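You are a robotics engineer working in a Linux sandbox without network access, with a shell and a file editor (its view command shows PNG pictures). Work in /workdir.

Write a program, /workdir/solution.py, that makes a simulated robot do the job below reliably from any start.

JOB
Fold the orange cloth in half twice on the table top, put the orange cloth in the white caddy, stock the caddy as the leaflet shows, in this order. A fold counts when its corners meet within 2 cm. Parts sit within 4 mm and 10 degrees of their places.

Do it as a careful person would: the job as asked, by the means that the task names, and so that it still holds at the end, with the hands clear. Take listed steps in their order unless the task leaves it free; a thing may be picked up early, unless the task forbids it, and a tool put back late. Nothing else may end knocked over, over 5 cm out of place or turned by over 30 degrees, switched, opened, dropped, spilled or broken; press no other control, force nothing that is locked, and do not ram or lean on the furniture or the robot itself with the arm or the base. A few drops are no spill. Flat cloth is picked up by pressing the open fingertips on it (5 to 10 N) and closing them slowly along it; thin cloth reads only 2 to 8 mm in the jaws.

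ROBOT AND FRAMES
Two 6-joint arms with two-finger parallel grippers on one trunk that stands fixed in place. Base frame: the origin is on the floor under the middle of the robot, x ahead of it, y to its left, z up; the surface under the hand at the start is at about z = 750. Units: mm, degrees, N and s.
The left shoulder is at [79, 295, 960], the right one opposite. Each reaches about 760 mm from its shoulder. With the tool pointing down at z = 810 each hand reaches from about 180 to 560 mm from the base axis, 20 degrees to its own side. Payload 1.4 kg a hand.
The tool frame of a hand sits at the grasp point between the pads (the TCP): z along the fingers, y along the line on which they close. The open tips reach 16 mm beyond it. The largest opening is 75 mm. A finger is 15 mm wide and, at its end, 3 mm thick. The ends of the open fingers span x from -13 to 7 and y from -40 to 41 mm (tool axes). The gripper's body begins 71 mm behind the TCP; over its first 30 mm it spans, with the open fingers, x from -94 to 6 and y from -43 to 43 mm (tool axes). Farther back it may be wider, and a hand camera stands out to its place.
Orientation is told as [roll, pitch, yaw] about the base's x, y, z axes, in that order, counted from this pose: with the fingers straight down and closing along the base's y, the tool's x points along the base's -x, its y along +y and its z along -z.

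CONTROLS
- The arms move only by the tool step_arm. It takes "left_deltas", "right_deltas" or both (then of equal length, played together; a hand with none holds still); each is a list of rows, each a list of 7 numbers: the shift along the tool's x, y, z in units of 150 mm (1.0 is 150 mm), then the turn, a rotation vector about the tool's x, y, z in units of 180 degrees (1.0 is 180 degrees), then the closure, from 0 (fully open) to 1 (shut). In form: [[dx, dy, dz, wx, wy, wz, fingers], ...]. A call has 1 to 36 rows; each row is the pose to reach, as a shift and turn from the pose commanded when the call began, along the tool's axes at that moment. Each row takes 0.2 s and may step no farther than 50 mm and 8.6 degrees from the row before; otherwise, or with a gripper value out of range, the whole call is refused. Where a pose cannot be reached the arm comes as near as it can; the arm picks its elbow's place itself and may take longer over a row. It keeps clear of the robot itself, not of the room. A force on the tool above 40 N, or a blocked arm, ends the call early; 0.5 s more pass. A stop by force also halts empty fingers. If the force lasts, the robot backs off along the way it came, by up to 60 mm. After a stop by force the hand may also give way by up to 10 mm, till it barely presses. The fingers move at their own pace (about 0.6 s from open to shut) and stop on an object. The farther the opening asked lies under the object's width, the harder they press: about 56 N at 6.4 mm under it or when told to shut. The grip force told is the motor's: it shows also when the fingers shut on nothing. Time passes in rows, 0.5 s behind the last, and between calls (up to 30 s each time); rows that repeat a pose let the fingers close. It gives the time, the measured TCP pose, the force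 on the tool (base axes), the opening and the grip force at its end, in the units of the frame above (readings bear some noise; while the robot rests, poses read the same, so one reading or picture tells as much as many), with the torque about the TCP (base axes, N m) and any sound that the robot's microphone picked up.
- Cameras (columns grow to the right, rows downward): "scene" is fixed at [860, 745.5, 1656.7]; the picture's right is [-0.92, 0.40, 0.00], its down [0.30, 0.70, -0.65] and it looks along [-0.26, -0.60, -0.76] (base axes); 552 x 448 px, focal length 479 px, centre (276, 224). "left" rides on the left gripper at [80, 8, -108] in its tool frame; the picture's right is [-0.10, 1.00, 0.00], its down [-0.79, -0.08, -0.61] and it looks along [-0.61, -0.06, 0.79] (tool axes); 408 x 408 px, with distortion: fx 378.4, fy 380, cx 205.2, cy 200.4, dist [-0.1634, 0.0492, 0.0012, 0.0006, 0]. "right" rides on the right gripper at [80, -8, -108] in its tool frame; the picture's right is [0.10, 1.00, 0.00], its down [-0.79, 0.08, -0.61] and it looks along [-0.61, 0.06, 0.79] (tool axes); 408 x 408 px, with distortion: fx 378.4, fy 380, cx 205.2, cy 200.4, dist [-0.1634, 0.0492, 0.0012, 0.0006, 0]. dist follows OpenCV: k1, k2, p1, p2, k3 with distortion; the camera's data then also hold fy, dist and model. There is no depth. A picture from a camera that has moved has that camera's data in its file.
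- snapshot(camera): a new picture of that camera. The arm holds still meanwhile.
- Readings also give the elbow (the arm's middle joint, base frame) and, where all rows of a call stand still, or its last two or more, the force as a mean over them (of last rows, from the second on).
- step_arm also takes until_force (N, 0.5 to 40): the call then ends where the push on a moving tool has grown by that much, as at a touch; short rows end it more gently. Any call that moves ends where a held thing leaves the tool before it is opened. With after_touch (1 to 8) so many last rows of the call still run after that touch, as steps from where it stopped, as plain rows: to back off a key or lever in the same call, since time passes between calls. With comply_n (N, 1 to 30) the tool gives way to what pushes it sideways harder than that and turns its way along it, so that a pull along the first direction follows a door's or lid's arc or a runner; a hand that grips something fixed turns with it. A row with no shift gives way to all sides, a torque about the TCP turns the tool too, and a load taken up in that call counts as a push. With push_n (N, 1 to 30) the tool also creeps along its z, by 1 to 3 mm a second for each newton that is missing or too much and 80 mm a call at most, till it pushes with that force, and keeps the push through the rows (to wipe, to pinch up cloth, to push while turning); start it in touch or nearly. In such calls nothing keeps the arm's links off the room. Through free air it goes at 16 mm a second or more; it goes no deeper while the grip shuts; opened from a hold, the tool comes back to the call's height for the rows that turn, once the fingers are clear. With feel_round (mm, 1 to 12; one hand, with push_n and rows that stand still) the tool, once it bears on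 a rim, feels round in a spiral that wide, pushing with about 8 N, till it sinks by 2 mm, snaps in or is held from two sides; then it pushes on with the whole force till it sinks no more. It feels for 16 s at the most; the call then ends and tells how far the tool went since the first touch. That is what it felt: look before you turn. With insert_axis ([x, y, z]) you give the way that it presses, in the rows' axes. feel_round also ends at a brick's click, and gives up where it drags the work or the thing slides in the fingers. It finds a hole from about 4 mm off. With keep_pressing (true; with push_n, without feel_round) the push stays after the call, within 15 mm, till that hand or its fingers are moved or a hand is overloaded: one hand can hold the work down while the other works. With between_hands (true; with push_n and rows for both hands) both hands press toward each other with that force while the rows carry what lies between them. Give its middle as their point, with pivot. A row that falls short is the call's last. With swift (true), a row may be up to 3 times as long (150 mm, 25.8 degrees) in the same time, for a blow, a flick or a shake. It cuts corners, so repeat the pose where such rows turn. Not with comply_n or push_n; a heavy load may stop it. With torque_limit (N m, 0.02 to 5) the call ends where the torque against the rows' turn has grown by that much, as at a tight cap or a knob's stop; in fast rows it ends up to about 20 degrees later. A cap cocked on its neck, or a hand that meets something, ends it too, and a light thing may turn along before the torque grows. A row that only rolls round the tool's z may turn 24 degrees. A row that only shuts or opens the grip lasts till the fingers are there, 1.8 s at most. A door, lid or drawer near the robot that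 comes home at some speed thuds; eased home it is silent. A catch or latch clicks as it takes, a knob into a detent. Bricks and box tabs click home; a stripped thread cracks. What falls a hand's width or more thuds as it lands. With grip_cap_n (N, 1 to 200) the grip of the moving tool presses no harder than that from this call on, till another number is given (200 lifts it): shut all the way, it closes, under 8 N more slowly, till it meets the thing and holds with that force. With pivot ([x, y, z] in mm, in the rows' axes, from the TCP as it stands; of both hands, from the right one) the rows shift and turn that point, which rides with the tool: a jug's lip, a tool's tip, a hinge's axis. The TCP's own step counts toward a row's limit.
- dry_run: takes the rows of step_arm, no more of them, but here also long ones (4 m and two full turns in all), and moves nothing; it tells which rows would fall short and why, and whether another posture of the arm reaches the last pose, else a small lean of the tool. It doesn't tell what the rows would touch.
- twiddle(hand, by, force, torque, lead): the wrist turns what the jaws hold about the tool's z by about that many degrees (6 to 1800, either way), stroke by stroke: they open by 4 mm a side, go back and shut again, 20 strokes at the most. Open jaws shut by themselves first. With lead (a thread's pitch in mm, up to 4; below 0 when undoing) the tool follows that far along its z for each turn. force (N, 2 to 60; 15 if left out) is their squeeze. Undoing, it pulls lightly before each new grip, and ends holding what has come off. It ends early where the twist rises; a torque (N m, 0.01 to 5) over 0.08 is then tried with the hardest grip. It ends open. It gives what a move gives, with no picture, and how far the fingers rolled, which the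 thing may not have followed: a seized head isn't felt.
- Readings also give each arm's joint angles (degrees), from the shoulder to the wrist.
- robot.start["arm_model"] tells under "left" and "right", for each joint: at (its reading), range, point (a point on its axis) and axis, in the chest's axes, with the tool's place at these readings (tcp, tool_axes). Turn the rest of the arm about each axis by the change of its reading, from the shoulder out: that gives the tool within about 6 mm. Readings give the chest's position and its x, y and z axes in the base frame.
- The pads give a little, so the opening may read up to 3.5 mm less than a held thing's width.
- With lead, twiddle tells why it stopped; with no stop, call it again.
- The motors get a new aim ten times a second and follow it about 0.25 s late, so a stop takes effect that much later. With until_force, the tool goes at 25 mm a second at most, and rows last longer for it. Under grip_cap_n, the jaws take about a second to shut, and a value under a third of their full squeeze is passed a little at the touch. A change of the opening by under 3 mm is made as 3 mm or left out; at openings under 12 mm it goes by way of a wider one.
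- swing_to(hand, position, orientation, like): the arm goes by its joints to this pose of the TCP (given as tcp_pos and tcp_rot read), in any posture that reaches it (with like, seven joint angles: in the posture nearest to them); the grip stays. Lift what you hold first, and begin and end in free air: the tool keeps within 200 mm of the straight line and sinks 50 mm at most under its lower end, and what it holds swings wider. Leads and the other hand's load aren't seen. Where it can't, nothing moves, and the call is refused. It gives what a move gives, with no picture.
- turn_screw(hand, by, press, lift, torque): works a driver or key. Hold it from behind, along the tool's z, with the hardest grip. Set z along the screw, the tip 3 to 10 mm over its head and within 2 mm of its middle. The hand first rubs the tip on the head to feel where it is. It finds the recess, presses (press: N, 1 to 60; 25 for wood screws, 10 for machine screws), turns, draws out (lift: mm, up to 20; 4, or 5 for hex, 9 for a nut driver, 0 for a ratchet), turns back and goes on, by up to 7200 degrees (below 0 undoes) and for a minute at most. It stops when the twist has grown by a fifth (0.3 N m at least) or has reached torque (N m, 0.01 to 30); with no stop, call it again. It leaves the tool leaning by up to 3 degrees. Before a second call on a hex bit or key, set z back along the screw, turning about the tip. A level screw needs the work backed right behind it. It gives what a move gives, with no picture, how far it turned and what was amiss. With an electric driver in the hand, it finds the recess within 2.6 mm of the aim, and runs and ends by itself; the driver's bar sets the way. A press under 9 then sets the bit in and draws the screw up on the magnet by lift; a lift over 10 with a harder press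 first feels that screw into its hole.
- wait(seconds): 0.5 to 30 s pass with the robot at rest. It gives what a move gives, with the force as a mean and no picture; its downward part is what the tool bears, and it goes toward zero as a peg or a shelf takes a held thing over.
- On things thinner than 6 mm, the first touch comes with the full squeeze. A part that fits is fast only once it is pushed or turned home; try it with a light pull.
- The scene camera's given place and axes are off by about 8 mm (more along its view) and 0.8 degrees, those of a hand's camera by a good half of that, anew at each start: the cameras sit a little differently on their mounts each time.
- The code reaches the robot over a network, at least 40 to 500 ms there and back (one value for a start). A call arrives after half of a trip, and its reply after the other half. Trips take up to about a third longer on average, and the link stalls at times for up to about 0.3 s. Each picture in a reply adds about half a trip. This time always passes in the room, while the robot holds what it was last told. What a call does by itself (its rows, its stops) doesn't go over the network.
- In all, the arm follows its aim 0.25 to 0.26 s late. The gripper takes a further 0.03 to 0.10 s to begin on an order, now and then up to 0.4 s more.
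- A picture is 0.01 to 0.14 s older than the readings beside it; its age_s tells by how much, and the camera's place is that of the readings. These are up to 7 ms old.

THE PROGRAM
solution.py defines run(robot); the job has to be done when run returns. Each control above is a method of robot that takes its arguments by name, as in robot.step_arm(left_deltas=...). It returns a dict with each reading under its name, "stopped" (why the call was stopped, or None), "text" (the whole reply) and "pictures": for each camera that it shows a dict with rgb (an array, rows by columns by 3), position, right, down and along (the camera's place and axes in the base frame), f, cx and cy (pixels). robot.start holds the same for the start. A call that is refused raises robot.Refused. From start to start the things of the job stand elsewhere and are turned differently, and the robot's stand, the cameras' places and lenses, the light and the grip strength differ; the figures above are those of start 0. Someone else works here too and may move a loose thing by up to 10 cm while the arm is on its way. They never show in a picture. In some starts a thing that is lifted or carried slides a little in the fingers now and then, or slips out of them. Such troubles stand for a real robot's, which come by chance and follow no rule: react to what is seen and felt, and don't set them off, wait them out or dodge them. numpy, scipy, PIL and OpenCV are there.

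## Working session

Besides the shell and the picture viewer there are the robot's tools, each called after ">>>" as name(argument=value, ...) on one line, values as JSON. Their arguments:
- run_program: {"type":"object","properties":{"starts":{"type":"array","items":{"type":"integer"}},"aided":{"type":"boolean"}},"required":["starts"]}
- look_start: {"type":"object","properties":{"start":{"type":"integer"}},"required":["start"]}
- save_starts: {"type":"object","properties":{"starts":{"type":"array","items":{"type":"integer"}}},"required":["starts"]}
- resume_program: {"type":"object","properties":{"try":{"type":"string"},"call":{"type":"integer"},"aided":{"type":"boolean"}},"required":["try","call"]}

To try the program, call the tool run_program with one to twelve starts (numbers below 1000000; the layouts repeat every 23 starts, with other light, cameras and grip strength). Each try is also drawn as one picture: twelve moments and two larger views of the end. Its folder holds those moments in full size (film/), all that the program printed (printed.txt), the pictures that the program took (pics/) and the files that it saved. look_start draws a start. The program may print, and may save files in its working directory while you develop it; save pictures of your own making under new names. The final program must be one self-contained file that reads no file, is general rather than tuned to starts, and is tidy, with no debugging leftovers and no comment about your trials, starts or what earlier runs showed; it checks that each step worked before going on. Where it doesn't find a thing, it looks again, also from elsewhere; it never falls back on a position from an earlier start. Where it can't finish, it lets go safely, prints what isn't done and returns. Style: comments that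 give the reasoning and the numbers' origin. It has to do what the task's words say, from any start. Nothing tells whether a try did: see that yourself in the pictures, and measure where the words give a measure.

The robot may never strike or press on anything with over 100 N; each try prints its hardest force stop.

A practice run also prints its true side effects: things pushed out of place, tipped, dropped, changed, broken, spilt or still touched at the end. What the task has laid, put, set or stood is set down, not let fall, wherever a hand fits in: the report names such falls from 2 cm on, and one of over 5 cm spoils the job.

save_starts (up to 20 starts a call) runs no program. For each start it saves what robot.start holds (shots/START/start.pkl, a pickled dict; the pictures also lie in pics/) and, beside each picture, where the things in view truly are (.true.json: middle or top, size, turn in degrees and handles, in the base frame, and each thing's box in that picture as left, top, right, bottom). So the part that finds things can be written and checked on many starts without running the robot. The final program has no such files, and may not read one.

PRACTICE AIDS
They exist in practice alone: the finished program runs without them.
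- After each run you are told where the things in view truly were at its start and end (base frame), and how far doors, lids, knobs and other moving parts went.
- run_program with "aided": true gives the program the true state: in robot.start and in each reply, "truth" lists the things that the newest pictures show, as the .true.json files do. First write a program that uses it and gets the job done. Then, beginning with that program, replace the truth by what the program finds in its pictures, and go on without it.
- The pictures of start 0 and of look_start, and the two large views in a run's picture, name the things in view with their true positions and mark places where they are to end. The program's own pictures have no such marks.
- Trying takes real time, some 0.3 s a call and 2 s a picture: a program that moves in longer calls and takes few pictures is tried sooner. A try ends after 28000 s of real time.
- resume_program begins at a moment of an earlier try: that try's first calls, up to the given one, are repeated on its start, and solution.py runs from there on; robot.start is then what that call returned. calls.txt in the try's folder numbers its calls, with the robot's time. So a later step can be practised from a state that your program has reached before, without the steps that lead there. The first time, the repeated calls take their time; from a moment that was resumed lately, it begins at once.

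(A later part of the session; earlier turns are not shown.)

>>> run_program(starts=[2714,2715,2718,2719,2720,2724,2726,2727,2730,2733,2735,2736], aided=false)

```text
start 2714: the program ran to its end; ended at 577 s after 322 calls; force stops 0; side effects: none; picture: runs/077_start2714/film.png
truly, at the start (base frame, mm): orange cloth middle [488.0, 83.0, 754.0], its own corners [[494.0, 257.0, 754.0], [314.0, 86.0, 753.0], [494.0, -81.0, 753.0], [648.0, 69.0, 753.0]], 97% lying open; table top top [885.0, 36.0, 750.0], turned -45.0 degrees; white caddy top [723.0, 281.0, 754.0], turned -135.0 degrees; sealed blue spray middle [315.0, 48.0, 814.0], turned -55.0 degrees; small refill bottle middle [352.0, -32.0, 800.0], turned -54.0 degrees; small water bottle middle [290.0, -35.0, 800.0], turned -44.0 degrees; orange funnel middle [390.0, -92.0, 787.0], turned -54.0 degrees; neck brush middle [336.0, -130.0, 812.0], turned -54.0 degrees; wiping cloth middle [429.0, -272.0, 760.0], its own corners [[439.0, -219.0, 753.0], [548.0, -249.0, 753.0], [480.0, -316.0, 760.0], [297.0, -264.0, 767.0]], 65% lying open; bottle carton lid middle [569.0, -457.0, 878.0], turned to -0.0 degrees (shut 0.0, open 150.0); bottle carton middle [576.0, -449.0, 814.0], turned -45.0 degrees; kit board middle [329.0, -55.0, 769.0], turned -144.0 degrees
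truly, at the end (base frame, mm): orange cloth middle [727.0, 286.0, 771.0], its own corners [[729.0, 362.0, 757.0], [733.0, 358.0, 763.0], [726.0, 366.0, 769.0], [710.0, 349.0, 757.0]], 26% lying open; white caddy top [722.0, 279.0, 754.0], turned -135.0 degrees; sealed blue spray middle [879.0, 257.0, 812.0], turned 59.0 degrees; small refill bottle middle [844.0, 222.0, 798.0], turned -161.0 degrees; small water bottle middle [809.0, 187.0, 798.0], turned 160.0 degrees; orange funnel middle [767.0, 148.0, 785.0], turned -46.0 degrees; neck brush middle [737.0, 116.0, 810.0], turned -10.0 degrees; bottle carton lid middle [569.0, -457.0, 878.0], turned to -0.0 degrees (shut 0.0, open 150.0); wiping cloth middle [429.0, -272.0, 760.0], its own corners [[439.0, -219.0, 753.0], [548.0, -249.0, 753.0], [480.0, -316.0, 760.0], [297.0, -264.0, 767.0]], 65% lying open; bottle carton middle [576.0, -449.0, 814.0], turned -45.0 degrees
truly, parts that move: bottle carton lid turns from 0 (shut) to 150 (open) degrees: -0 at the start, -0 to -0 on the way, -0 at the end; black spray button slides from 0 (shut) to 6 (open) mm: -0 at the start, -0 to -0 on the way, -0 at the end; white spray button slides from 0 (shut) to 6 (open) mm: -0 at the start, -0 to -0 on the way, -0 at the end
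found 39| clear 64| s 2.4 2.4 F1 1  157| s 4.2 F2 1  220| s 8.6 in 1  271| drawn 299| spr 388| ref 419| wat 451| fun 485| bru 511| back [ 3.  1. -0.]  574| The job is done.

start 2715: the program ran to its end; ended at 615 s after 295 calls; force stops 0; side effects: none; picture: runs/077_start2715/film.png
truly, at the start (base frame, mm): orange cloth middle [502.0, 28.0, 754.0], its own corners [[510.0, 202.0, 754.0], [327.0, 34.0, 753.0], [505.0, -136.0, 753.0], [661.0, 13.0, 753.0]], 98% lying open; table top top [885.0, -34.0, 750.0], turned -45.0 degrees; white caddy top [723.0, 210.0, 754.0], turned -135.0 degrees; sealed blue spray middle [275.0, -134.0, 814.0], turned 153.0 degrees; small refill bottle middle [352.0, -98.0, 800.0], turned -96.0 degrees; small water bottle middle [310.0, -10.0, 794.0], turned 64.0 degrees; orange funnel middle [417.0, -164.0, 787.0], turned -45.0 degrees; neck brush middle [370.0, -211.0, 812.0], turned -45.0 degrees; kit board middle [351.0, -138.0, 769.0], turned -135.0 degrees; wiping cloth middle [429.0, -343.0, 760.0], its own corners [[439.0, -290.0, 753.0], [548.0, -319.0, 753.0], [480.0, -387.0, 760.0], [297.0, -335.0, 767.0]], 65% lying open; sponge middle [580.0, -170.0, 766.0]; small funnel middle [665.0, -78.0, 784.0], turned -45.0 degrees
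truly, at the end (base frame, mm): orange cloth middle [712.0, 202.0, 769.0], its own corners [[725.0, 277.0, 761.0], [722.0, 288.0, 764.0], [713.0, 285.0, 770.0], [731.0, 270.0, 757.0]], 26% lying open; table top top [885.0, -34.0, 750.0], turned -45.0 degrees; white caddy top [725.0, 204.0, 754.0], turned -137.0 degrees; sealed blue spray middle [881.0, 177.0, 812.0], turned -121.0 degrees; small refill bottle middle [845.0, 144.0, 798.0], turned 103.0 degrees; small water bottle middle [809.0, 109.0, 798.0], turned -103.0 degrees; orange funnel middle [768.0, 71.0, 785.0], turned 141.0 degrees; neck brush middle [735.0, 41.0, 810.0], turned 0.0 degrees; wiping cloth middle [429.0, -343.0, 760.0], its own corners [[439.0, -290.0, 753.0], [548.0, -319.0, 753.0], [480.0, -387.0, 760.0], [297.0, -335.0, 767.0]], 65% lying open; bottle carton lid middle [569.0, -527.0, 878.0], turned to -0.0 degrees (shut 0.0, open 150.0); bottle carton middle [576.0, -520.0, 814.0], turned -45.0 degrees; kit board middle [353.0, -138.0, 769.0], turned -135.0 degrees
truly, parts that move: bottle carton lid turns from 0 (shut) to 150 (open) degrees: -0 at the start, -0 to -0 on the way, -0 at the end; black spray button slides from 0 (shut) to 6 (open) mm: -0 at the start, -0 to -0 on the way, -0 at the end; white spray button slides from 0 (shut) to 6 (open) mm: -0 at the start, -0 to -0 on the way, -0 at the end
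found 51| clear 79| s 2.4 2.7 F1 1  223| s 4.3 F2 1  305| s 8.6 in 1  342| drawn 376| spr 407| ref 436| wat 475| fun 508| bru 540| back [ 4.  5. -2.]  612| The job is done.

start 2718: the program ran to its end; ended at 683 s after 326 calls; force stops 0; side effects: none; picture: runs/077_start2718/film.png
truly, at the start (base frame, mm): orange cloth middle [479.0, -26.0, 754.0], its own corners [[483.0, 149.0, 754.0], [305.0, -25.0, 753.0], [487.0, -190.0, 753.0], [639.0, -37.0, 753.0]], 97% lying open; white caddy top [688.0, 175.0, 754.0], turned -135.0 degrees; sealed blue spray middle [271.0, -231.0, 814.0], turned -171.0 degrees; small refill bottle middle [380.0, -70.0, 771.0], turned 67.0 degrees; small water bottle middle [293.0, -160.0, 800.0], turned -35.0 degrees; orange funnel middle [374.0, -209.0, 787.0], turned -44.0 degrees; neck brush middle [328.0, -257.0, 812.0], turned -44.0 degrees; kit board middle [308.0, -184.0, 769.0], turned -134.0 degrees; wiping cloth middle [394.0, -378.0, 760.0], its own corners [[404.0, -325.0, 753.0], [512.0, -355.0, 753.0], [445.0, -422.0, 760.0], [262.0, -370.0, 767.0]], 65% lying open; sponge middle [544.0, -205.0, 766.0]; small funnel middle [629.0, -113.0, 784.0], turned -45.0 degrees; dust cap middle [705.0, -207.0, 862.0], turned -5.0 degrees; black spray button middle [705.0, -207.0, 863.0], slid to -0.0 (shut 0.0, open 6.0); label middle [599.0, -369.0, 751.0], turned -45.0 degrees; sprayer middle [705.0, -207.0, 806.0], turned -5.0 degrees; label middle [623.0, -345.0, 751.0], turned -45.0 degrees
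truly, at the end (base frame, mm): orange cloth middle [692.0, 172.0, 767.0], its own corners [[708.0, 248.0, 762.0], [708.0, 257.0, 768.0], [705.0, 251.0, 774.0], [705.0, 251.0, 757.0]], 26% lying open; white caddy top [690.0, 161.0, 754.0], turned -139.0 degrees; sealed blue spray middle [846.0, 128.0, 812.0], turned -63.0 degrees; small refill bottle middle [809.0, 95.0, 798.0], turned -105.0 degrees; small water bottle middle [770.0, 62.0, 798.0], turned 144.0 degrees; orange funnel middle [728.0, 26.0, 785.0], turned 130.0 degrees; neck brush middle [694.0, -3.0, 810.0], turned -3.0 degrees; wiping cloth middle [394.0, -378.0, 760.0], its own corners [[404.0, -325.0, 753.0], [512.0, -355.0, 753.0], [445.0, -422.0, 760.0], [262.0, -370.0, 767.0]], 65% lying open; bottle carton lid middle [533.0, -563.0, 878.0], turned to -0.0 degrees (shut 0.0, open 150.0); kit board middle [309.0, -184.0, 769.0], turned -133.0 degrees; bottle carton middle [541.0, -555.0, 814.0], turned -45.0 degrees
truly, parts that move: black spray button slides from 0 (shut) to 6 (open) mm: -0 at the start, -0 to -0 on the way, -0 at the end; bottle carton lid turns from 0 (shut) to 150 (open) degrees: -0 at the start, -0 to -0 on the way, -0 at the end; white spray button slides from 0 (shut) to 6 (open) mm: -0 at the start, -0 to -0 on the way, -0 at the end
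found 44| clear 78| s 2.4 2.8 F1 1  182| s 75.0 s 4.2 F2 1  271| s 8.8 in 1  320| drawn 353| [Trouble: no hand can take the spray and set it down] [Trouble: no hand can take the lying spray] [Trouble: no room can be made around the spray] [Trouble: no hand can take the lying spray] [Trouble: no room can be made around the spray] [Trouble: no hand can take the lying spray] ref 456| wat 483| fun 512| bru 546| spr 641| back [ 9. 11. -4.]  680| The job is done.

start 2719: the program ran to its end; ended at 584 s after 293 calls; force stops 0; side effects: none; picture: runs/077_start2719/film.png
truly, at the start (base frame, mm): orange cloth middle [558.0, 140.0, 754.0], its own corners [[559.0, 314.0, 754.0], [383.0, 138.0, 753.0], [567.0, -24.0, 753.0], [717.0, 130.0, 753.0]], 96% lying open; table top top [920.0, 72.0, 750.0], turned -45.0 degrees; white caddy top [759.0, 316.0, 754.0], turned -135.0 degrees; sealed blue spray middle [339.0, -68.0, 814.0], turned -49.0 degrees; small refill bottle middle [432.0, 66.0, 768.0], turned -51.0 degrees; small water bottle middle [283.0, 43.0, 794.0], turned 125.0 degrees; orange funnel middle [480.0, -43.0, 781.0], turned 58.0 degrees; neck brush middle [383.0, -123.0, 812.0], turned -49.0 degrees; bottle carton lid middle [604.0, -421.0, 878.0], turned to -0.0 degrees (shut 0.0, open 150.0); wiping cloth middle [465.0, -237.0, 760.0], its own corners [[475.0, -183.0, 753.0], [583.0, -213.0, 753.0], [516.0, -281.0, 760.0], [332.0, -229.0, 767.0]], 65% lying open; bottle carton middle [612.0, -413.0, 814.0], turned -45.0 degrees; kit board middle [370.0, -49.0, 769.0], turned -139.0 degrees
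truly, at the end (base frame, mm): orange cloth middle [748.0, 320.0, 767.0], its own corners [[756.0, 400.0, 763.0], [750.0, 400.0, 767.0], [748.0, 400.0, 773.0], [752.0, 402.0, 757.0]], 26% lying open; table top top [920.0, 72.0, 750.0], turned -45.0 degrees; white caddy top [762.0, 327.0, 754.0], turned -134.0 degrees; sealed blue spray middle [919.0, 309.0, 812.0], turned -23.0 degrees; small refill bottle middle [886.0, 274.0, 798.0], turned -50.0 degrees; small water bottle middle [850.0, 237.0, 798.0], turned 171.0 degrees; orange funnel middle [811.0, 197.0, 785.0], turned 57.0 degrees; neck brush middle [782.0, 166.0, 810.0], turned -2.0 degrees; bottle carton lid middle [604.0, -421.0, 878.0], turned to -0.0 degrees (shut 0.0, open 150.0); wiping cloth middle [465.0, -237.0, 760.0], its own corners [[475.0, -183.0, 753.0], [583.0, -213.0, 753.0], [516.0, -281.0, 760.0], [332.0, -229.0, 767.0]], 65% lying open
truly, parts that move: bottle carton lid turns from 0 (shut) to 150 (open) degrees: -0 at the start, -0 to -0 on the way, -0 at the end; black spray button slides from 0 (shut) to 6 (open) mm: -0 at the start, -0 to -0 on the way, -0 at the end; white spray button slides from 0 (shut) to 6 (open) mm: -0 at the start, -0 to -0 on the way, -0 at the end
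found 50| clear 115| s 2.4 2.4 F1 1  211| s 4.2 F2 1  289| s 8.8 in 1  327| drawn 356| spr 391| ref 425| wat 457| fun 486| bru 517| back [-11.  -8.   2.]  581| The job is done.

start 2720: the program ran to its end; ended at 430 s after 244 calls; force stops 0; side effects: none; picture: runs/077_start2720/film.png
truly, at the start (base frame, mm): orange cloth middle [478.0, -71.0, 754.0], its own corners [[350.0, 47.0, 754.0], [361.0, -201.0, 753.0], [605.0, -175.0, 753.0], [592.0, 41.0, 753.0]], 98% lying open; white caddy top [513.0, 210.0, 754.0], turned -90.0 degrees; sealed blue spray middle [421.0, -174.0, 770.0], turned -22.0 degrees; small refill bottle middle [478.0, -268.0, 800.0], turned 135.0 degrees; small water bottle middle [395.0, -330.0, 800.0], turned -136.0 degrees; orange funnel middle [543.0, -312.0, 787.0], turned -12.0 degrees; neck brush middle [529.0, -376.0, 812.0], turned -12.0 degrees; kit board middle [474.0, -325.0, 769.0], turned -102.0 degrees; sponge middle [680.0, -160.0, 766.0]; wiping cloth middle [696.0, -389.0, 760.0], its own corners [[666.0, -344.0, 753.0], [763.0, -289.0, 753.0], [763.0, -384.0, 760.0], [597.0, -477.0, 767.0]], 65% lying open; white caddy middle [541.0, 210.0, 768.0], turned -90.0 degrees
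truly, at the end (base frame, mm): orange cloth middle [510.0, 218.0, 767.0], its own corners [[454.0, 282.0, 763.0], [453.0, 274.0, 768.0], [453.0, 268.0, 774.0], [452.0, 281.0, 757.0]], 28% lying open; white caddy top [517.0, 206.0, 754.0], turned -91.0 degrees; sealed blue spray middle [645.0, 299.0, 812.0], turned -57.0 degrees; small refill bottle middle [644.0, 250.0, 798.0], turned -136.0 degrees; small water bottle middle [644.0, 199.0, 798.0], turned -44.0 degrees; orange funnel middle [641.0, 143.0, 785.0], turned 42.0 degrees; neck brush middle [641.0, 99.0, 810.0], turned 79.0 degrees; kit board middle [474.0, -325.0, 769.0], turned -102.0 degrees
truly, parts that move: black spray button slides from 0 (shut) to 6 (open) mm: -0 at the start, -0 to -0 on the way, -0 at the end; white spray button slides from 0 (shut) to 6 (open) mm: -0 at the start, -0 to -0 on the way, -0 at the end; bottle carton lid turns from 0 (shut) to 150 (open) degrees: -0 at the start, -0 to -0 on the way, -0 at the end
found 39| clear 68| s 2.3 2.5 F1 1  144| s 5.5 F2 1  213| s 8.7 in 1  248| drawn 272| spr 298| ref 320| wat 344| fun 369| bru 395| back [ 2.  2. -1.]  426| The job is done.

start 2724: the program ran to its end; ended at 786 s after 415 calls; force stops 0; side effects: none; picture: runs/077_start2724/film.png
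truly, at the start (base frame, mm): orange cloth middle [516.0, 102.0, 754.0], its own corners [[509.0, 276.0, 754.0], [342.0, 92.0, 753.0], [534.0, -61.0, 753.0], [676.0, 101.0, 753.0]], 97% lying open; white caddy top [723.0, 281.0, 754.0], turned -135.0 degrees; sealed blue spray middle [275.0, -187.0, 765.0], turned -35.0 degrees; small refill bottle middle [409.0, 40.0, 771.0], turned -29.0 degrees; small water bottle middle [253.0, -29.0, 800.0], turned 119.0 degrees; orange funnel middle [412.0, -81.0, 787.0], turned -35.0 degrees; neck brush middle [375.0, -135.0, 812.0], turned -35.0 degrees; kit board middle [343.0, -66.0, 769.0], turned -125.0 degrees; wiping cloth middle [429.0, -272.0, 760.0], its own corners [[439.0, -219.0, 753.0], [548.0, -249.0, 753.0], [480.0, -316.0, 760.0], [297.0, -264.0, 767.0]], 65% lying open; sponge middle [580.0, -99.0, 766.0]; small funnel middle [665.0, -7.0, 784.0], turned -45.0 degrees; label middle [635.0, -263.0, 751.0], turned -45.0 degrees; label middle [659.0, -239.0, 751.0], turned -45.0 degrees; black spray button middle [740.0, -101.0, 863.0], slid to -0.0 (shut 0.0, open 6.0); sprayer middle [740.0, -101.0, 806.0], turned -5.0 degrees; label backing card middle [665.0, -269.0, 750.0], turned -45.0 degrees
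truly, at the end (base frame, mm): orange cloth middle [712.0, 276.0, 768.0], its own corners [[726.0, 354.0, 763.0], [723.0, 360.0, 768.0], [710.0, 356.0, 773.0], [727.0, 356.0, 757.0]], 27% lying open; white caddy top [718.0, 268.0, 754.0], turned -137.0 degrees; sealed blue spray middle [874.0, 240.0, 812.0], turned -19.0 degrees; small refill bottle middle [837.0, 207.0, 798.0], turned 29.0 degrees; small water bottle middle [801.0, 173.0, 798.0], turned -15.0 degrees; orange funnel middle [759.0, 134.0, 785.0], turned 130.0 degrees; neck brush middle [727.0, 104.0, 810.0], turned 15.0 degrees; bottle carton lid middle [569.0, -457.0, 878.0], turned to -0.0 degrees (shut 0.0, open 150.0); wiping cloth middle [429.0, -272.0, 760.0], its own corners [[439.0, -219.0, 753.0], [548.0, -249.0, 753.0], [480.0, -316.0, 760.0], [297.0, -264.0, 767.0]], 65% lying open; bottle carton middle [576.0, -449.0, 814.0], turned -45.0 degrees
truly, parts that move: black spray button slides from 0 (shut) to 6 (open) mm: -0 at the start, -0 to -0 on the way, -0 at the end; bottle carton lid turns from 0 (shut) to 150 (open) degrees: -0 at the start, -0 to -0 on the way, -0 at the end; white spray button slides from 0 (shut) to 6 (open) mm: -0 at the start, -0 to -0 on the way, -0 at the end
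found 40| clear 67| s 56.8 57.2 s 2.2 2.6 F1 1  243| s 6.6 F2 1  320| s 8.8 in 1  365| [Trouble: the spray does not stand] drawn 473| [Trouble: the left arm cannot reach [520. -37. 880.]] [Trouble: the hand cannot set the spray down as it holds it] spr 558| ref 594| wat 636| fun 688| bru 744| back [13.  5. -2.]  783| The job is done.

start 2726: the program ran to its end; ended at 539 s after 302 calls; force stops 0; side effects: none; picture: runs/077_start2726/film.png
truly, at the start (base frame, mm): orange cloth middle [522.0, 104.0, 754.0], its own corners [[524.0, 278.0, 754.0], [348.0, 103.0, 753.0], [532.0, -60.0, 753.0], [682.0, 94.0, 753.0]], 96% lying open; white caddy top [723.0, 281.0, 754.0], turned -135.0 degrees; sealed blue spray middle [443.0, -92.0, 814.0], turned -132.0 degrees; small refill bottle middle [256.0, -65.0, 800.0], turned -27.0 degrees; small water bottle middle [372.0, -32.0, 800.0], turned -82.0 degrees; orange funnel middle [305.0, 60.0, 781.0], turned -44.0 degrees; neck brush middle [350.0, -137.0, 812.0], turned -45.0 degrees; bottle carton lid middle [569.0, -457.0, 878.0], turned to -0.0 degrees (shut 0.0, open 150.0); wiping cloth middle [429.0, -272.0, 760.0], its own corners [[439.0, -219.0, 753.0], [548.0, -249.0, 753.0], [480.0, -316.0, 760.0], [297.0, -264.0, 767.0]], 65% lying open; kit board middle [331.0, -65.0, 769.0], turned -135.0 degrees; bottle carton middle [576.0, -449.0, 814.0], turned -45.0 degrees; sponge middle [580.0, -99.0, 766.0]
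truly, at the end (base frame, mm): orange cloth middle [725.0, 276.0, 769.0], its own corners [[739.0, 354.0, 763.0], [737.0, 355.0, 768.0], [728.0, 355.0, 772.0], [740.0, 356.0, 757.0]], 25% lying open; white caddy top [725.0, 271.0, 754.0], turned -137.0 degrees; sealed blue spray middle [881.0, 243.0, 812.0], turned -45.0 degrees; small refill bottle middle [846.0, 210.0, 798.0], turned 12.0 degrees; small water bottle middle [809.0, 175.0, 798.0], turned 145.0 degrees; orange funnel middle [766.0, 137.0, 785.0], turned 4.0 degrees; neck brush middle [735.0, 107.0, 810.0], turned -8.0 degrees; bottle carton lid middle [569.0, -457.0, 878.0], turned to -0.0 degrees (shut 0.0, open 150.0); wiping cloth middle [429.0, -272.0, 760.0], its own corners [[439.0, -219.0, 753.0], [548.0, -249.0, 753.0], [480.0, -316.0, 760.0], [297.0, -264.0, 767.0]], 65% lying open; bottle carton middle [576.0, -449.0, 814.0], turned -45.0 degrees
truly, parts that move: bottle carton lid turns from 0 (shut) to 150 (open) degrees: -0 at the start, -0 to -0 on the way, -0 at the end; black spray button slides from 0 (shut) to 6 (open) mm: -0 at the start, -0 to -0 on the way, -0 at the end
found 39| clear 39| s 2.5 2.5 F1 1  129| s 5.5 F2 1  199| s 9.0 in 1  235| drawn 267| spr 300| ref 362| wat 419| fun 451| bru 477| back [ 6.  7. -2.]  536| The job is done.

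start 2727: the program ran to its end; ended at 548 s after 282 calls; force stops 0; side effects: none; picture: runs/077_start2727/film.png
truly, at the start (base frame, mm): orange cloth middle [431.0, 324.0, 754.0], its own corners [[313.0, 452.0, 754.0], [304.0, 204.0, 753.0], [550.0, 210.0, 753.0], [554.0, 426.0, 753.0]], 97% lying open; white caddy top [463.0, 610.0, 754.0], turned -90.0 degrees; sealed blue spray middle [443.0, 43.0, 814.0], turned -4.0 degrees; small refill bottle middle [372.0, 26.0, 800.0], turned 86.0 degrees; small water bottle middle [452.0, 207.0, 771.0], turned 172.0 degrees; orange funnel middle [518.0, 102.0, 787.0], turned -4.0 degrees; neck brush middle [512.0, 36.0, 812.0], turned -4.0 degrees; white caddy middle [491.0, 610.0, 768.0], turned -90.0 degrees; small funnel middle [625.0, 365.0, 784.0], turned 0.0 degrees; kit board middle [451.0, 79.0, 769.0], turned -94.0 degrees; sponge middle [630.0, 240.0, 766.0]
truly, at the end (base frame, mm): orange cloth middle [460.0, 609.0, 766.0], its own corners [[411.0, 678.0, 763.0], [403.0, 672.0, 767.0], [398.0, 658.0, 772.0], [413.0, 674.0, 757.0]], 27% lying open; white caddy top [467.0, 603.0, 754.0], turned -92.0 degrees; sealed blue spray middle [597.0, 694.0, 812.0], turned 84.0 degrees; small refill bottle middle [595.0, 645.0, 798.0], turned 170.0 degrees; small water bottle middle [592.0, 594.0, 798.0], turned 154.0 degrees; orange funnel middle [591.0, 538.0, 785.0], turned 163.0 degrees; neck brush middle [589.0, 494.0, 810.0], turned 85.0 degrees; white caddy middle [495.0, 602.0, 768.0], turned -92.0 degrees
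truly, parts that move: black spray button slides from 0 (shut) to 6 (open) mm: -0 at the start, -0 to -0 on the way, -0 at the end; white spray button slides from 0 (shut) to 6 (open) mm: -0 at the start, -0 to -0 on the way, -0 at the end; bottle carton lid turns from 0 (shut) to 150 (open) degrees: -0 at the start, -0 to -0 on the way, -0 at the end
found 59| clear 84| s 2.7 3.0 F1 1  189| s 75.0 s 4.6 F2 1  276| s 8.6 in 1  327| drawn 356| spr 384| ref 426| wat 458| fun 486| bru 515| back [ 6.  4. -2.]  546| The job is done.

start 2730: the program ran to its end; ended at 553 s after 294 calls; force stops 0; side effects: none; picture: runs/077_start2730/film.png
truly, at the start (base frame, mm): orange cloth middle [487.0, -78.0, 754.0], its own corners [[488.0, 96.0, 754.0], [312.0, -79.0, 753.0], [496.0, -243.0, 753.0], [647.0, -88.0, 753.0]], 99% lying open; table top top [850.0, -140.0, 750.0], turned -45.0 degrees; white caddy top [688.0, 104.0, 754.0], turned -135.0 degrees; sealed blue spray middle [280.0, -300.0, 814.0], turned 26.0 degrees; small refill bottle middle [399.0, -157.0, 771.0], turned -50.0 degrees; small water bottle middle [271.0, -150.0, 800.0], turned 146.0 degrees; orange funnel middle [370.0, -274.0, 787.0], turned -48.0 degrees; neck brush middle [322.0, -318.0, 812.0], turned -48.0 degrees; kit board middle [306.0, -244.0, 769.0], turned -138.0 degrees; wiping cloth middle [394.0, -449.0, 760.0], its own corners [[404.0, -396.0, 753.0], [512.0, -425.0, 753.0], [445.0, -493.0, 760.0], [262.0, -441.0, 767.0]], 65% lying open; sponge middle [544.0, -276.0, 766.0]; small funnel middle [629.0, -184.0, 784.0], turned -45.0 degrees; black spray button middle [705.0, -278.0, 863.0], slid to -0.0 (shut 0.0, open 6.0); sprayer middle [705.0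, -278.0, 806.0], turned -5.0 degrees; spray bottle middle [705.0, -278.0, 798.0], turned -5.0 degrees
truly, at the end (base frame, mm): orange cloth middle [678.0, 88.0, 768.0], its own corners [[691.0, 167.0, 762.0], [687.0, 175.0, 767.0], [695.0, 162.0, 774.0], [696.0, 164.0, 757.0]], 26% lying open; white caddy top [685.0, 86.0, 754.0], turned -138.0 degrees; sealed blue spray middle [841.0, 57.0, 812.0], turned 137.0 degrees; small refill bottle middle [805.0, 24.0, 798.0], turned -69.0 degrees; small water bottle middle [766.0, -10.0, 798.0], turned -25.0 degrees; orange funnel middle [724.0, -47.0, 785.0], turned 133.0 degrees; neck brush middle [692.0, -77.0, 810.0], turned -6.0 degrees; wiping cloth middle [394.0, -449.0, 760.0], its own corners [[404.0, -396.0, 753.0], [512.0, -425.0, 753.0], [445.0, -493.0, 760.0], [262.0, -441.0, 767.0]], 65% lying open; kit board middle [309.0, -245.0, 769.0], turned -137.0 degrees; bottle carton lid middle [533.0, -634.0, 878.0], turned to -0.0 degrees (shut 0.0, open 150.0); bottle carton middle [541.0, -626.0, 814.0], turned -45.0 degrees; sponge middle [544.0, -276.0, 766.0]
truly, parts that move: black spray button slides from 0 (shut) to 6 (open) mm: -0 at the start, -0 to -0 on the way, -0 at the end; bottle carton lid turns from 0 (shut) to 150 (open) degrees: -0 at the start, -0 to -0 on the way, -0 at the end; white spray button slides from 0 (shut) to 6 (open) mm: -0 at the start, -0 to -0 on the way, -0 at the end; pink spray button slides from 0 (shut) to 6 (open) mm: -0 at the start, -0 to -0 on the way, -0 at the end
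found 48| clear 108| s 2.4 2.8 F1 1  191| s 4.3 F2 1  268| s 8.9 in 1  313| drawn 343| spr 391| ref 420| wat 454| fun 483| bru 515| back [15. 10. -2.]  550| The job is done.

start 2733: the program ran to its end; ended at 633 s after 326 calls; force stops 0; side effects: none; picture: runs/077_start2733/film.png
truly, at the start (base frame, mm): orange cloth middle [499.0, -45.0, 754.0], its own corners [[507.0, 129.0, 754.0], [325.0, -39.0, 753.0], [502.0, -209.0, 753.0], [658.0, -61.0, 753.0]], 98% lying open; table top top [885.0, -105.0, 750.0], turned -45.0 degrees; white caddy top [723.0, 140.0, 754.0], turned -135.0 degrees; sealed blue spray middle [342.0, -245.0, 814.0], turned 96.0 degrees; small refill bottle middle [281.0, -201.0, 800.0], turned -169.0 degrees; small water bottle middle [304.0, -123.0, 800.0], turned 76.0 degrees; orange funnel middle [376.0, -161.0, 787.0], turned -3.0 degrees; neck brush middle [375.0, -286.0, 812.0], turned -42.0 degrees; kit board middle [353.0, -214.0, 769.0], turned -132.0 degrees; wiping cloth middle [429.0, -413.0, 760.0], its own corners [[440.0, -360.0, 753.0], [548.0, -390.0, 753.0], [481.0, -457.0, 760.0], [297.0, -405.0, 767.0]], 65% lying open; sponge middle [580.0, -240.0, 766.0]; small funnel middle [665.0, -148.0, 784.0], turned -45.0 degrees; label middle [635.0, -404.0, 751.0], turned -45.0 degrees; label middle [659.0, -380.0, 751.0], turned -45.0 degrees; black spray button middle [740.0, -242.0, 863.0], slid to -0.0 (shut 0.0, open 6.0); bottle carton lid middle [569.0, -598.0, 878.0], turned to -0.0 degrees (shut 0.0, open 150.0)
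truly, at the end (base frame, mm): orange cloth middle [721.0, 143.0, 770.0], its own corners [[733.0, 218.0, 763.0], [744.0, 222.0, 767.0], [738.0, 217.0, 774.0], [731.0, 225.0, 757.0]], 26% lying open; table top top [885.0, -105.0, 750.0], turned -45.0 degrees; white caddy top [729.0, 141.0, 754.0], turned -136.0 degrees; sealed blue spray middle [886.0, 116.0, 812.0], turned -99.0 degrees; small refill bottle middle [851.0, 82.0, 798.0], turned 10.0 degrees; small water bottle middle [814.0, 47.0, 798.0], turned -40.0 degrees; orange funnel middle [773.0, 9.0, 785.0], turned 179.0 degrees; neck brush middle [742.0, -22.0, 810.0], turned 1.0 degrees; wiping cloth middle [429.0, -413.0, 760.0], its own corners [[440.0, -360.0, 753.0], [548.0, -390.0, 753.0], [481.0, -457.0, 760.0], [297.0, -405.0, 767.0]], 65% lying open; kit board middle [353.0, -214.0, 769.0], turned -132.0 degrees; bottle carton lid middle [569.0, -598.0, 878.0], turned to -0.0 degrees (shut 0.0, open 150.0); bottle carton middle [577.0, -590.0, 814.0], turned -45.0 degrees
truly, parts that move: black spray button slides from 0 (shut) to 6 (open) mm: -0 at the start, -0 to -0 on the way, -0 at the end; bottle carton lid turns from 0 (shut) to 150 (open) degrees: -0 at the start, -0 to -0 on the way, -0 at the end; white spray button slides from 0 (shut) to 6 (open) mm: -0 at the start, -0 to -0 on the way, -0 at the end
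found 45| clear 70| s 2.5 2.3 F1 1  204| s 5.1 F2 1  308| s 10.3 in 1  361| drawn 392| spr 419| ref 468| wat 503| fun 530| bru 568| back [-4.  4. -1.]  630| The job is done.

start 2735: the program ran to its end; ended at 626 s after 318 calls; force stops 0; side effects: none; picture: runs/077_start2735/film.png
truly, at the start (base frame, mm): orange cloth middle [438.0, 331.0, 754.0], its own corners [[331.0, 468.0, 754.0], [302.0, 222.0, 753.0], [547.0, 208.0, 753.0], [569.0, 423.0, 753.0]], 98% lying open; table top top [750.0, 552.0, 750.0], turned 0.0 degrees; white caddy top [463.0, 610.0, 754.0], turned -90.0 degrees; sealed blue spray middle [409.0, 36.0, 814.0], turned -172.0 degrees; small refill bottle middle [349.0, -34.0, 768.0], turned -6.0 degrees; small water bottle middle [334.0, 119.0, 800.0], turned 136.0 degrees; orange funnel middle [409.0, 130.0, 787.0], turned -18.0 degrees; neck brush middle [480.0, 51.0, 812.0], turned -1.0 degrees; kit board middle [415.0, 90.0, 769.0], turned -91.0 degrees; sponge middle [630.0, 240.0, 766.0]; small funnel middle [625.0, 365.0, 784.0], turned 0.0 degrees
truly, at the end (base frame, mm): orange cloth middle [458.0, 609.0, 769.0], its own corners [[406.0, 668.0, 761.0], [403.0, 673.0, 765.0], [404.0, 670.0, 772.0], [414.0, 670.0, 757.0]], 26% lying open; table top top [750.0, 552.0, 750.0], turned 0.0 degrees; white caddy top [466.0, 605.0, 754.0], turned -91.0 degrees; sealed blue spray middle [594.0, 699.0, 812.0], turned -55.0 degrees; small refill bottle middle [592.0, 649.0, 798.0], turned -118.0 degrees; small water bottle middle [591.0, 599.0, 798.0], turned -114.0 degrees; orange funnel middle [591.0, 543.0, 785.0], turned 72.0 degrees; neck brush middle [590.0, 498.0, 810.0], turned 88.0 degrees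; white caddy middle [494.0, 604.0, 768.0], turned -91.0 degrees
truly, parts that move: black spray button slides from 0 (shut) to 6 (open) mm: -0 at the start, -0 to -0 on the way, -0 at the end; white spray button slides from 0 (shut) to 6 (open) mm: -0 at the start, -0 to -0 on the way, -0 at the end; bottle carton lid turns from 0 (shut) to 150 (open) degrees: -0 at the start, -0 to -0 on the way, -0 at the end
found 54| clear 80| s 2.4 2.8 F1 1  178| s 4.4 F2 1  288| s 75.2 s 8.8 in 1  364| drawn 440| spr 478| ref 504| wat 534| fun 558| bru 591| back [ 5.  1. -1.]  622| The job is done.

start 2736: the program ran to its end; ended at 741 s after 339 calls; force stops 0; side effects: none; picture: runs/077_start2736/film.png
truly, at the start (base frame, mm): orange cloth middle [518.0, 38.0, 754.0], its own corners [[517.0, 212.0, 754.0], [343.0, 34.0, 753.0], [530.0, -126.0, 753.0], [678.0, 31.0, 753.0]], 97% lying open; white caddy top [723.0, 210.0, 754.0], turned -135.0 degrees; sealed blue spray middle [290.0, -194.0, 808.0], turned -159.0 degrees; small refill bottle middle [322.0, -34.0, 800.0], turned -140.0 degrees; small water bottle middle [388.0, -101.0, 800.0], turned 116.0 degrees; orange funnel middle [410.0, -169.0, 787.0], turned -49.0 degrees; neck brush middle [360.0, -212.0, 812.0], turned -49.0 degrees; wiping cloth middle [429.0, -343.0, 760.0], its own corners [[439.0, -290.0, 753.0], [548.0, -319.0, 753.0], [480.0, -387.0, 760.0], [297.0, -335.0, 767.0]], 65% lying open; bottle carton lid middle [569.0, -527.0, 878.0], turned to -0.0 degrees (shut 0.0, open 150.0); bottle carton middle [576.0, -520.0, 814.0], turned -45.0 degrees; kit board middle [347.0, -138.0, 769.0], turned -139.0 degrees
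truly, at the end (base frame, mm): orange cloth middle [724.0, 225.0, 768.0], its own corners [[727.0, 303.0, 762.0], [726.0, 306.0, 767.0], [725.0, 306.0, 773.0], [733.0, 303.0, 757.0]], 26% lying open; white caddy top [726.0, 210.0, 754.0], turned -136.0 degrees; sealed blue spray middle [882.0, 186.0, 812.0], turned -153.0 degrees; small refill bottle middle [848.0, 152.0, 798.0], turned 62.0 degrees; small water bottle middle [811.0, 117.0, 798.0], turned -54.0 degrees; orange funnel middle [771.0, 77.0, 785.0], turned 134.0 degrees; neck brush middle [738.0, 47.0, 810.0], turned -3.0 degrees; wiping cloth middle [429.0, -343.0, 760.0], its own corners [[439.0, -290.0, 753.0], [548.0, -319.0, 753.0], [480.0, -387.0, 760.0], [297.0, -335.0, 767.0]], 65% lying open; bottle carton lid middle [569.0, -527.0, 878.0], turned to -0.0 degrees (shut 0.0, open 150.0); bottle carton middle [576.0, -520.0, 814.0], turned -45.0 degrees; kit board middle [347.0, -138.0, 769.0], turned -139.0 degrees
truly, parts that move: bottle carton lid turns from 0 (shut) to 150 (open) degrees: -0 at the start, -0 to -0 on the way, -0 at the end; black spray button slides from 0 (shut) to 6 (open) mm: -0 at the start, -0 to -0 on the way, -0 at the end; white spray button slides from 0 (shut) to 6 (open) mm: -0 at the start, -0 to -0 on the way, -0 at the end
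found 54| clear 82| s 2.3 2.5 F1 1  316| s 4.4 F2 1  401| s 8.7 in 1  457| drawn 489| spr 530| ref 570| wat 602| fun 636| bru 668| back [-1.  3. -1.]  737| The job is done.
```

```bash
cd /workdir; cp solution.py tmp/good077.py; grep -E "##|@@|TROUBLE|Trouble:|Cramped|Awkward" runs/077_start2718/log.txt | grep -v -E "choose|rim_below|has_moved|measure|drag" | cut -c1-210 | awk '$1<85 || ($1>318 && $1<430) || $1>545 || $1 !~ /^[0-9]/' | uniq | head -90
```

```text
  44.0 c22 ## check spray 0.42 [578.1 163.4   0. ] [-0.5  0.3 -3. ] 0.0 0.0s
  44.0 c22 ## check spray 0.44 [578.1 160.3   0. ] [-2.8  2.5 -3. ] 0.0 0.0s
  44.0 c22 ## check spray 0.07 [549.7 241.   18.5] [-2.  1.  0.] 3.0 0.0s
  44.0 c22 ## check spray -1.0 [549.1 243.2  18.5] [0. 0. 0.] 3.0 0.0s
  44.0 c22 ## check refill bottle 0.16 [387.2 126.6   3. ] [6.5 8.8 0. ] 3.0 0.0s
  44.0 c22 ## check refill bottle 0.07 [398.5 126.5   3. ] [-1.4  0.7  0. ] 3.0 0.0s
  44.0 c22 ## check refill bottle 0.71 [435.6 123.2  18. ] [ 3.3 -2.5 -3. ] 0.0 0.0s
  44.0 c22 ## check refill bottle 0.55 [435.5 124.6  18. ] [ 4.4 -3.4 -3. ] 0.0 0.0s
  44.0 c22 ## check water bottle 0.61 [516.2 125.7   6. ] [-3.1 -0.   3. ] 6.0 0.0s
  44.0 c22 ## check water bottle 0.56 [515.8 127.3   6. ] [-1.8 -0.8  3. ] 6.0 0.0s
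  44.0 c22 ## check water bottle 0.14 [558.5  94.3  21. ] [-3.8 -0.5  0. ] 3.0 0.0s
  44.0 c22 ## check water bottle 0.08 [550.2  97.5  21. ] [4.2 3.3 0. ] 3.0 0.0s
  44.0 c22 ## check funnel 0.89 [493.8 215.8   6. ] [-5.6  0.2  3. ] 6.0 0.0s
  44.0 c22 ## check funnel 1.0 [493.6 217.3   6. ] [-4.5 -0.7  3. ] 6.0 0.0s
  44.0 c22 ## check brush 0.82 [558.9 217.1   6. ] [-2.7  1.4  3. ] 6.0 0.0s
  44.0 c22 ## check brush 0.74 [557.9 219.    6. ] [-0.7  0.8  3. ] 6.0 0.0s
  44.0 c22 ## parts (array([578.1, 161.8,   0. ]), array([0., 0., 1.])) (array([435.5, 123.9,  18. ]), array([0.7, 0.7, 0. ])) (array([516. , 126.5,   6. ]), array([0., 0., 1.])) (array([493.7, 216.5,   6. ]), 
  44.0 c22 @@ found
  44.0 c22 ## plan refill bottle ('left', 55, array([-0., -7., 57.]), array([610.1, 119.9,   0. ])) 0.2s
  49.7 c24 ## check refill bottle 0.8 [433.1 124.   21.5] [1.7 1.7 3.5] 3.5 0.1s
  69.3 c32 ## in_hand True [39.6  0.  44.8] -128.7 [613.5 122.   21.7] 0.1s
  78.0 c38 ## check refill bottle 0.71 [610.4 126.5   6. ] [ 0.8 -0.8  6. ] 6.0 0.1s
  78.0 c38 @@ clear
  78.0 c38 ## plan_turn 40.0 216.2 -1 left [50. 10.  1.] [ 30. -10.  -1.] 2.3s
  78.0 c38 ## plan_turn 40.0 15.4 1 left [ 30. -20.  -1.] [70. 20.  1.] 2.2s
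 319.9 c136 @@ in 1 
 319.9 c136 ## wall_grip left [122.8  37.5  25.3] 35 0.3s
 328.5 c140 ## locate [ -2.6 200.   -0.2] 0.2s
 352.7 c152 ## locate [291.8 141.1 -90.9] 0.2s
 352.7 c152 @@ drawn
 352.7 c152 ## plan spray ('right', 13, array([-3.,  1., 57.]), array([391.1, 235.2,   4. ])) 0.1s
 355.6 c154 ## check spray 0.0 [576.8 164.3   3. ] [-0.  -0.1  3. ] 3.0 0.1s
 360.2 c158 ## check spray 0.15 [545.1 283.8   3. ] [0.5 0.8 0. ] 3.0 0.0s
 360.2 c158 ## check spray 0.15 [545.2 282.8   3. ] [-0.3  1.4  0. ] 3.0 0.0s
 360.2 c158 ## check spray 0.46 [593.8 168.5  15.5] [-4.1  1.6 -3. ] 0.0 0.0s
 360.2 c158 ## check spray 0.5 [593.6 166.8  15.5] [-5.2  2.8 -3. ] 0.0 0.0s
 360.2 c158 ## plan spray None 0.2s
 360.2 c158 TROUBLE Traceback (most recent call last):
    raise Cramped(f"no hand can take the {part.name} and set it down")
<run_path>.Cramped: no hand can take the spray and set it down
 360.2 c158 ## plan refill bottle ('right', 13, array([ 0., -3., 56.]), array([550.,  90.,   6.])) 0.3s
 367.3 c160 ## check refill bottle 0.5 [604.9 130.5   0. ] [ 4.   2.3 -6. ] 0.0 0.1s
 380.6 c167 ## in_hand True [10.5  0.1 55.8] -168.9 [549.7  91.5  30.3] 0.1s
 389.2 c173 ## check refill bottle 0.55 [554.3  89.8   6. ] [-1.5 -1.   0. ] 6.0 0.1s
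 389.2 c173 ## plan spray None 0.4s
 389.2 c173 ## plan spray None 0.5s
 389.2 c173 ## plan spray None 0.3s
 389.2 c173 ## plan spray None 0.5s
 389.2 c173 ## plan spray None 0.1s
 389.2 c173 ## plan spray None 0.0s
 389.2 c173 ## plan spray None 0.3s
 389.2 c173 ## plan spray None 0.2s
 389.2 c173 ## plan spray None 0.3s
 389.2 c173 ## plan spray None 0.4s
 389.2 c173 ## plan spray None 0.1s
 389.2 c173 ## plan spray None 0.0s
 389.2 c173 ## plan spray None 0.3s
 389.2 c173 ## plan spray None 0.4s
 389.2 c173 ## plan spray None 0.5s
 389.2 c173 ## plan spray None 0.3s
 389.2 c173 ## plan spray None 0.5s
 389.2 c173 ## plan spray None 0.2s
 389.2 c173 TROUBLE Traceback (most recent call last):
    raise Cramped(f"no hand can take the lying {part.name}")
<run_path>.Cramped: no hand can take the lying spray
 389.2 c173 TROUBLE Traceback (most recent call last):
<run_path>.Trouble: no room can be made around the spray
 389.2 c173 ## plan spray None 0.3s
 389.2 c173 ## plan spray None 0.4s
 389.2 c173 ## plan spray None 0.5s
 389.2 c173 ## plan spray None 0.3s
 389.2 c173 ## plan spray None 0.5s
 389.2 c173 ## plan spray None 0.1s
 389.2 c173 ## plan spray None 0.0s
 389.2 c173 ## plan spray None 0.3s
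 389.2 c173 ## plan spray None 0.2s
 389.2 c173 ## plan spray None 0.3s
 389.2 c173 ## plan spray None 0.4s
 389.2 c173 ## plan spray None 0.1s
 389.2 c173 ## plan spray None 0.0s
 389.2 c173 ## plan spray None 0.3s
 389.2 c173 ## plan spray None 0.4s
 389.2 c173 ## plan spray None 0.5s
 389.2 c173 ## plan spray None 0.3s
 389.2 c173 ## plan spray None 0.5s
 389.2 c173 ## plan spray None 0.2s
 389.2 c173 TROUBLE Traceback (most recent call last):
    raise Cramped(f"no hand can take the lying {part.name}")
<run_path>.Cramped: no hand can take the lying spray
 389.2 c173 TROUBLE Traceback (most recent call last):
```

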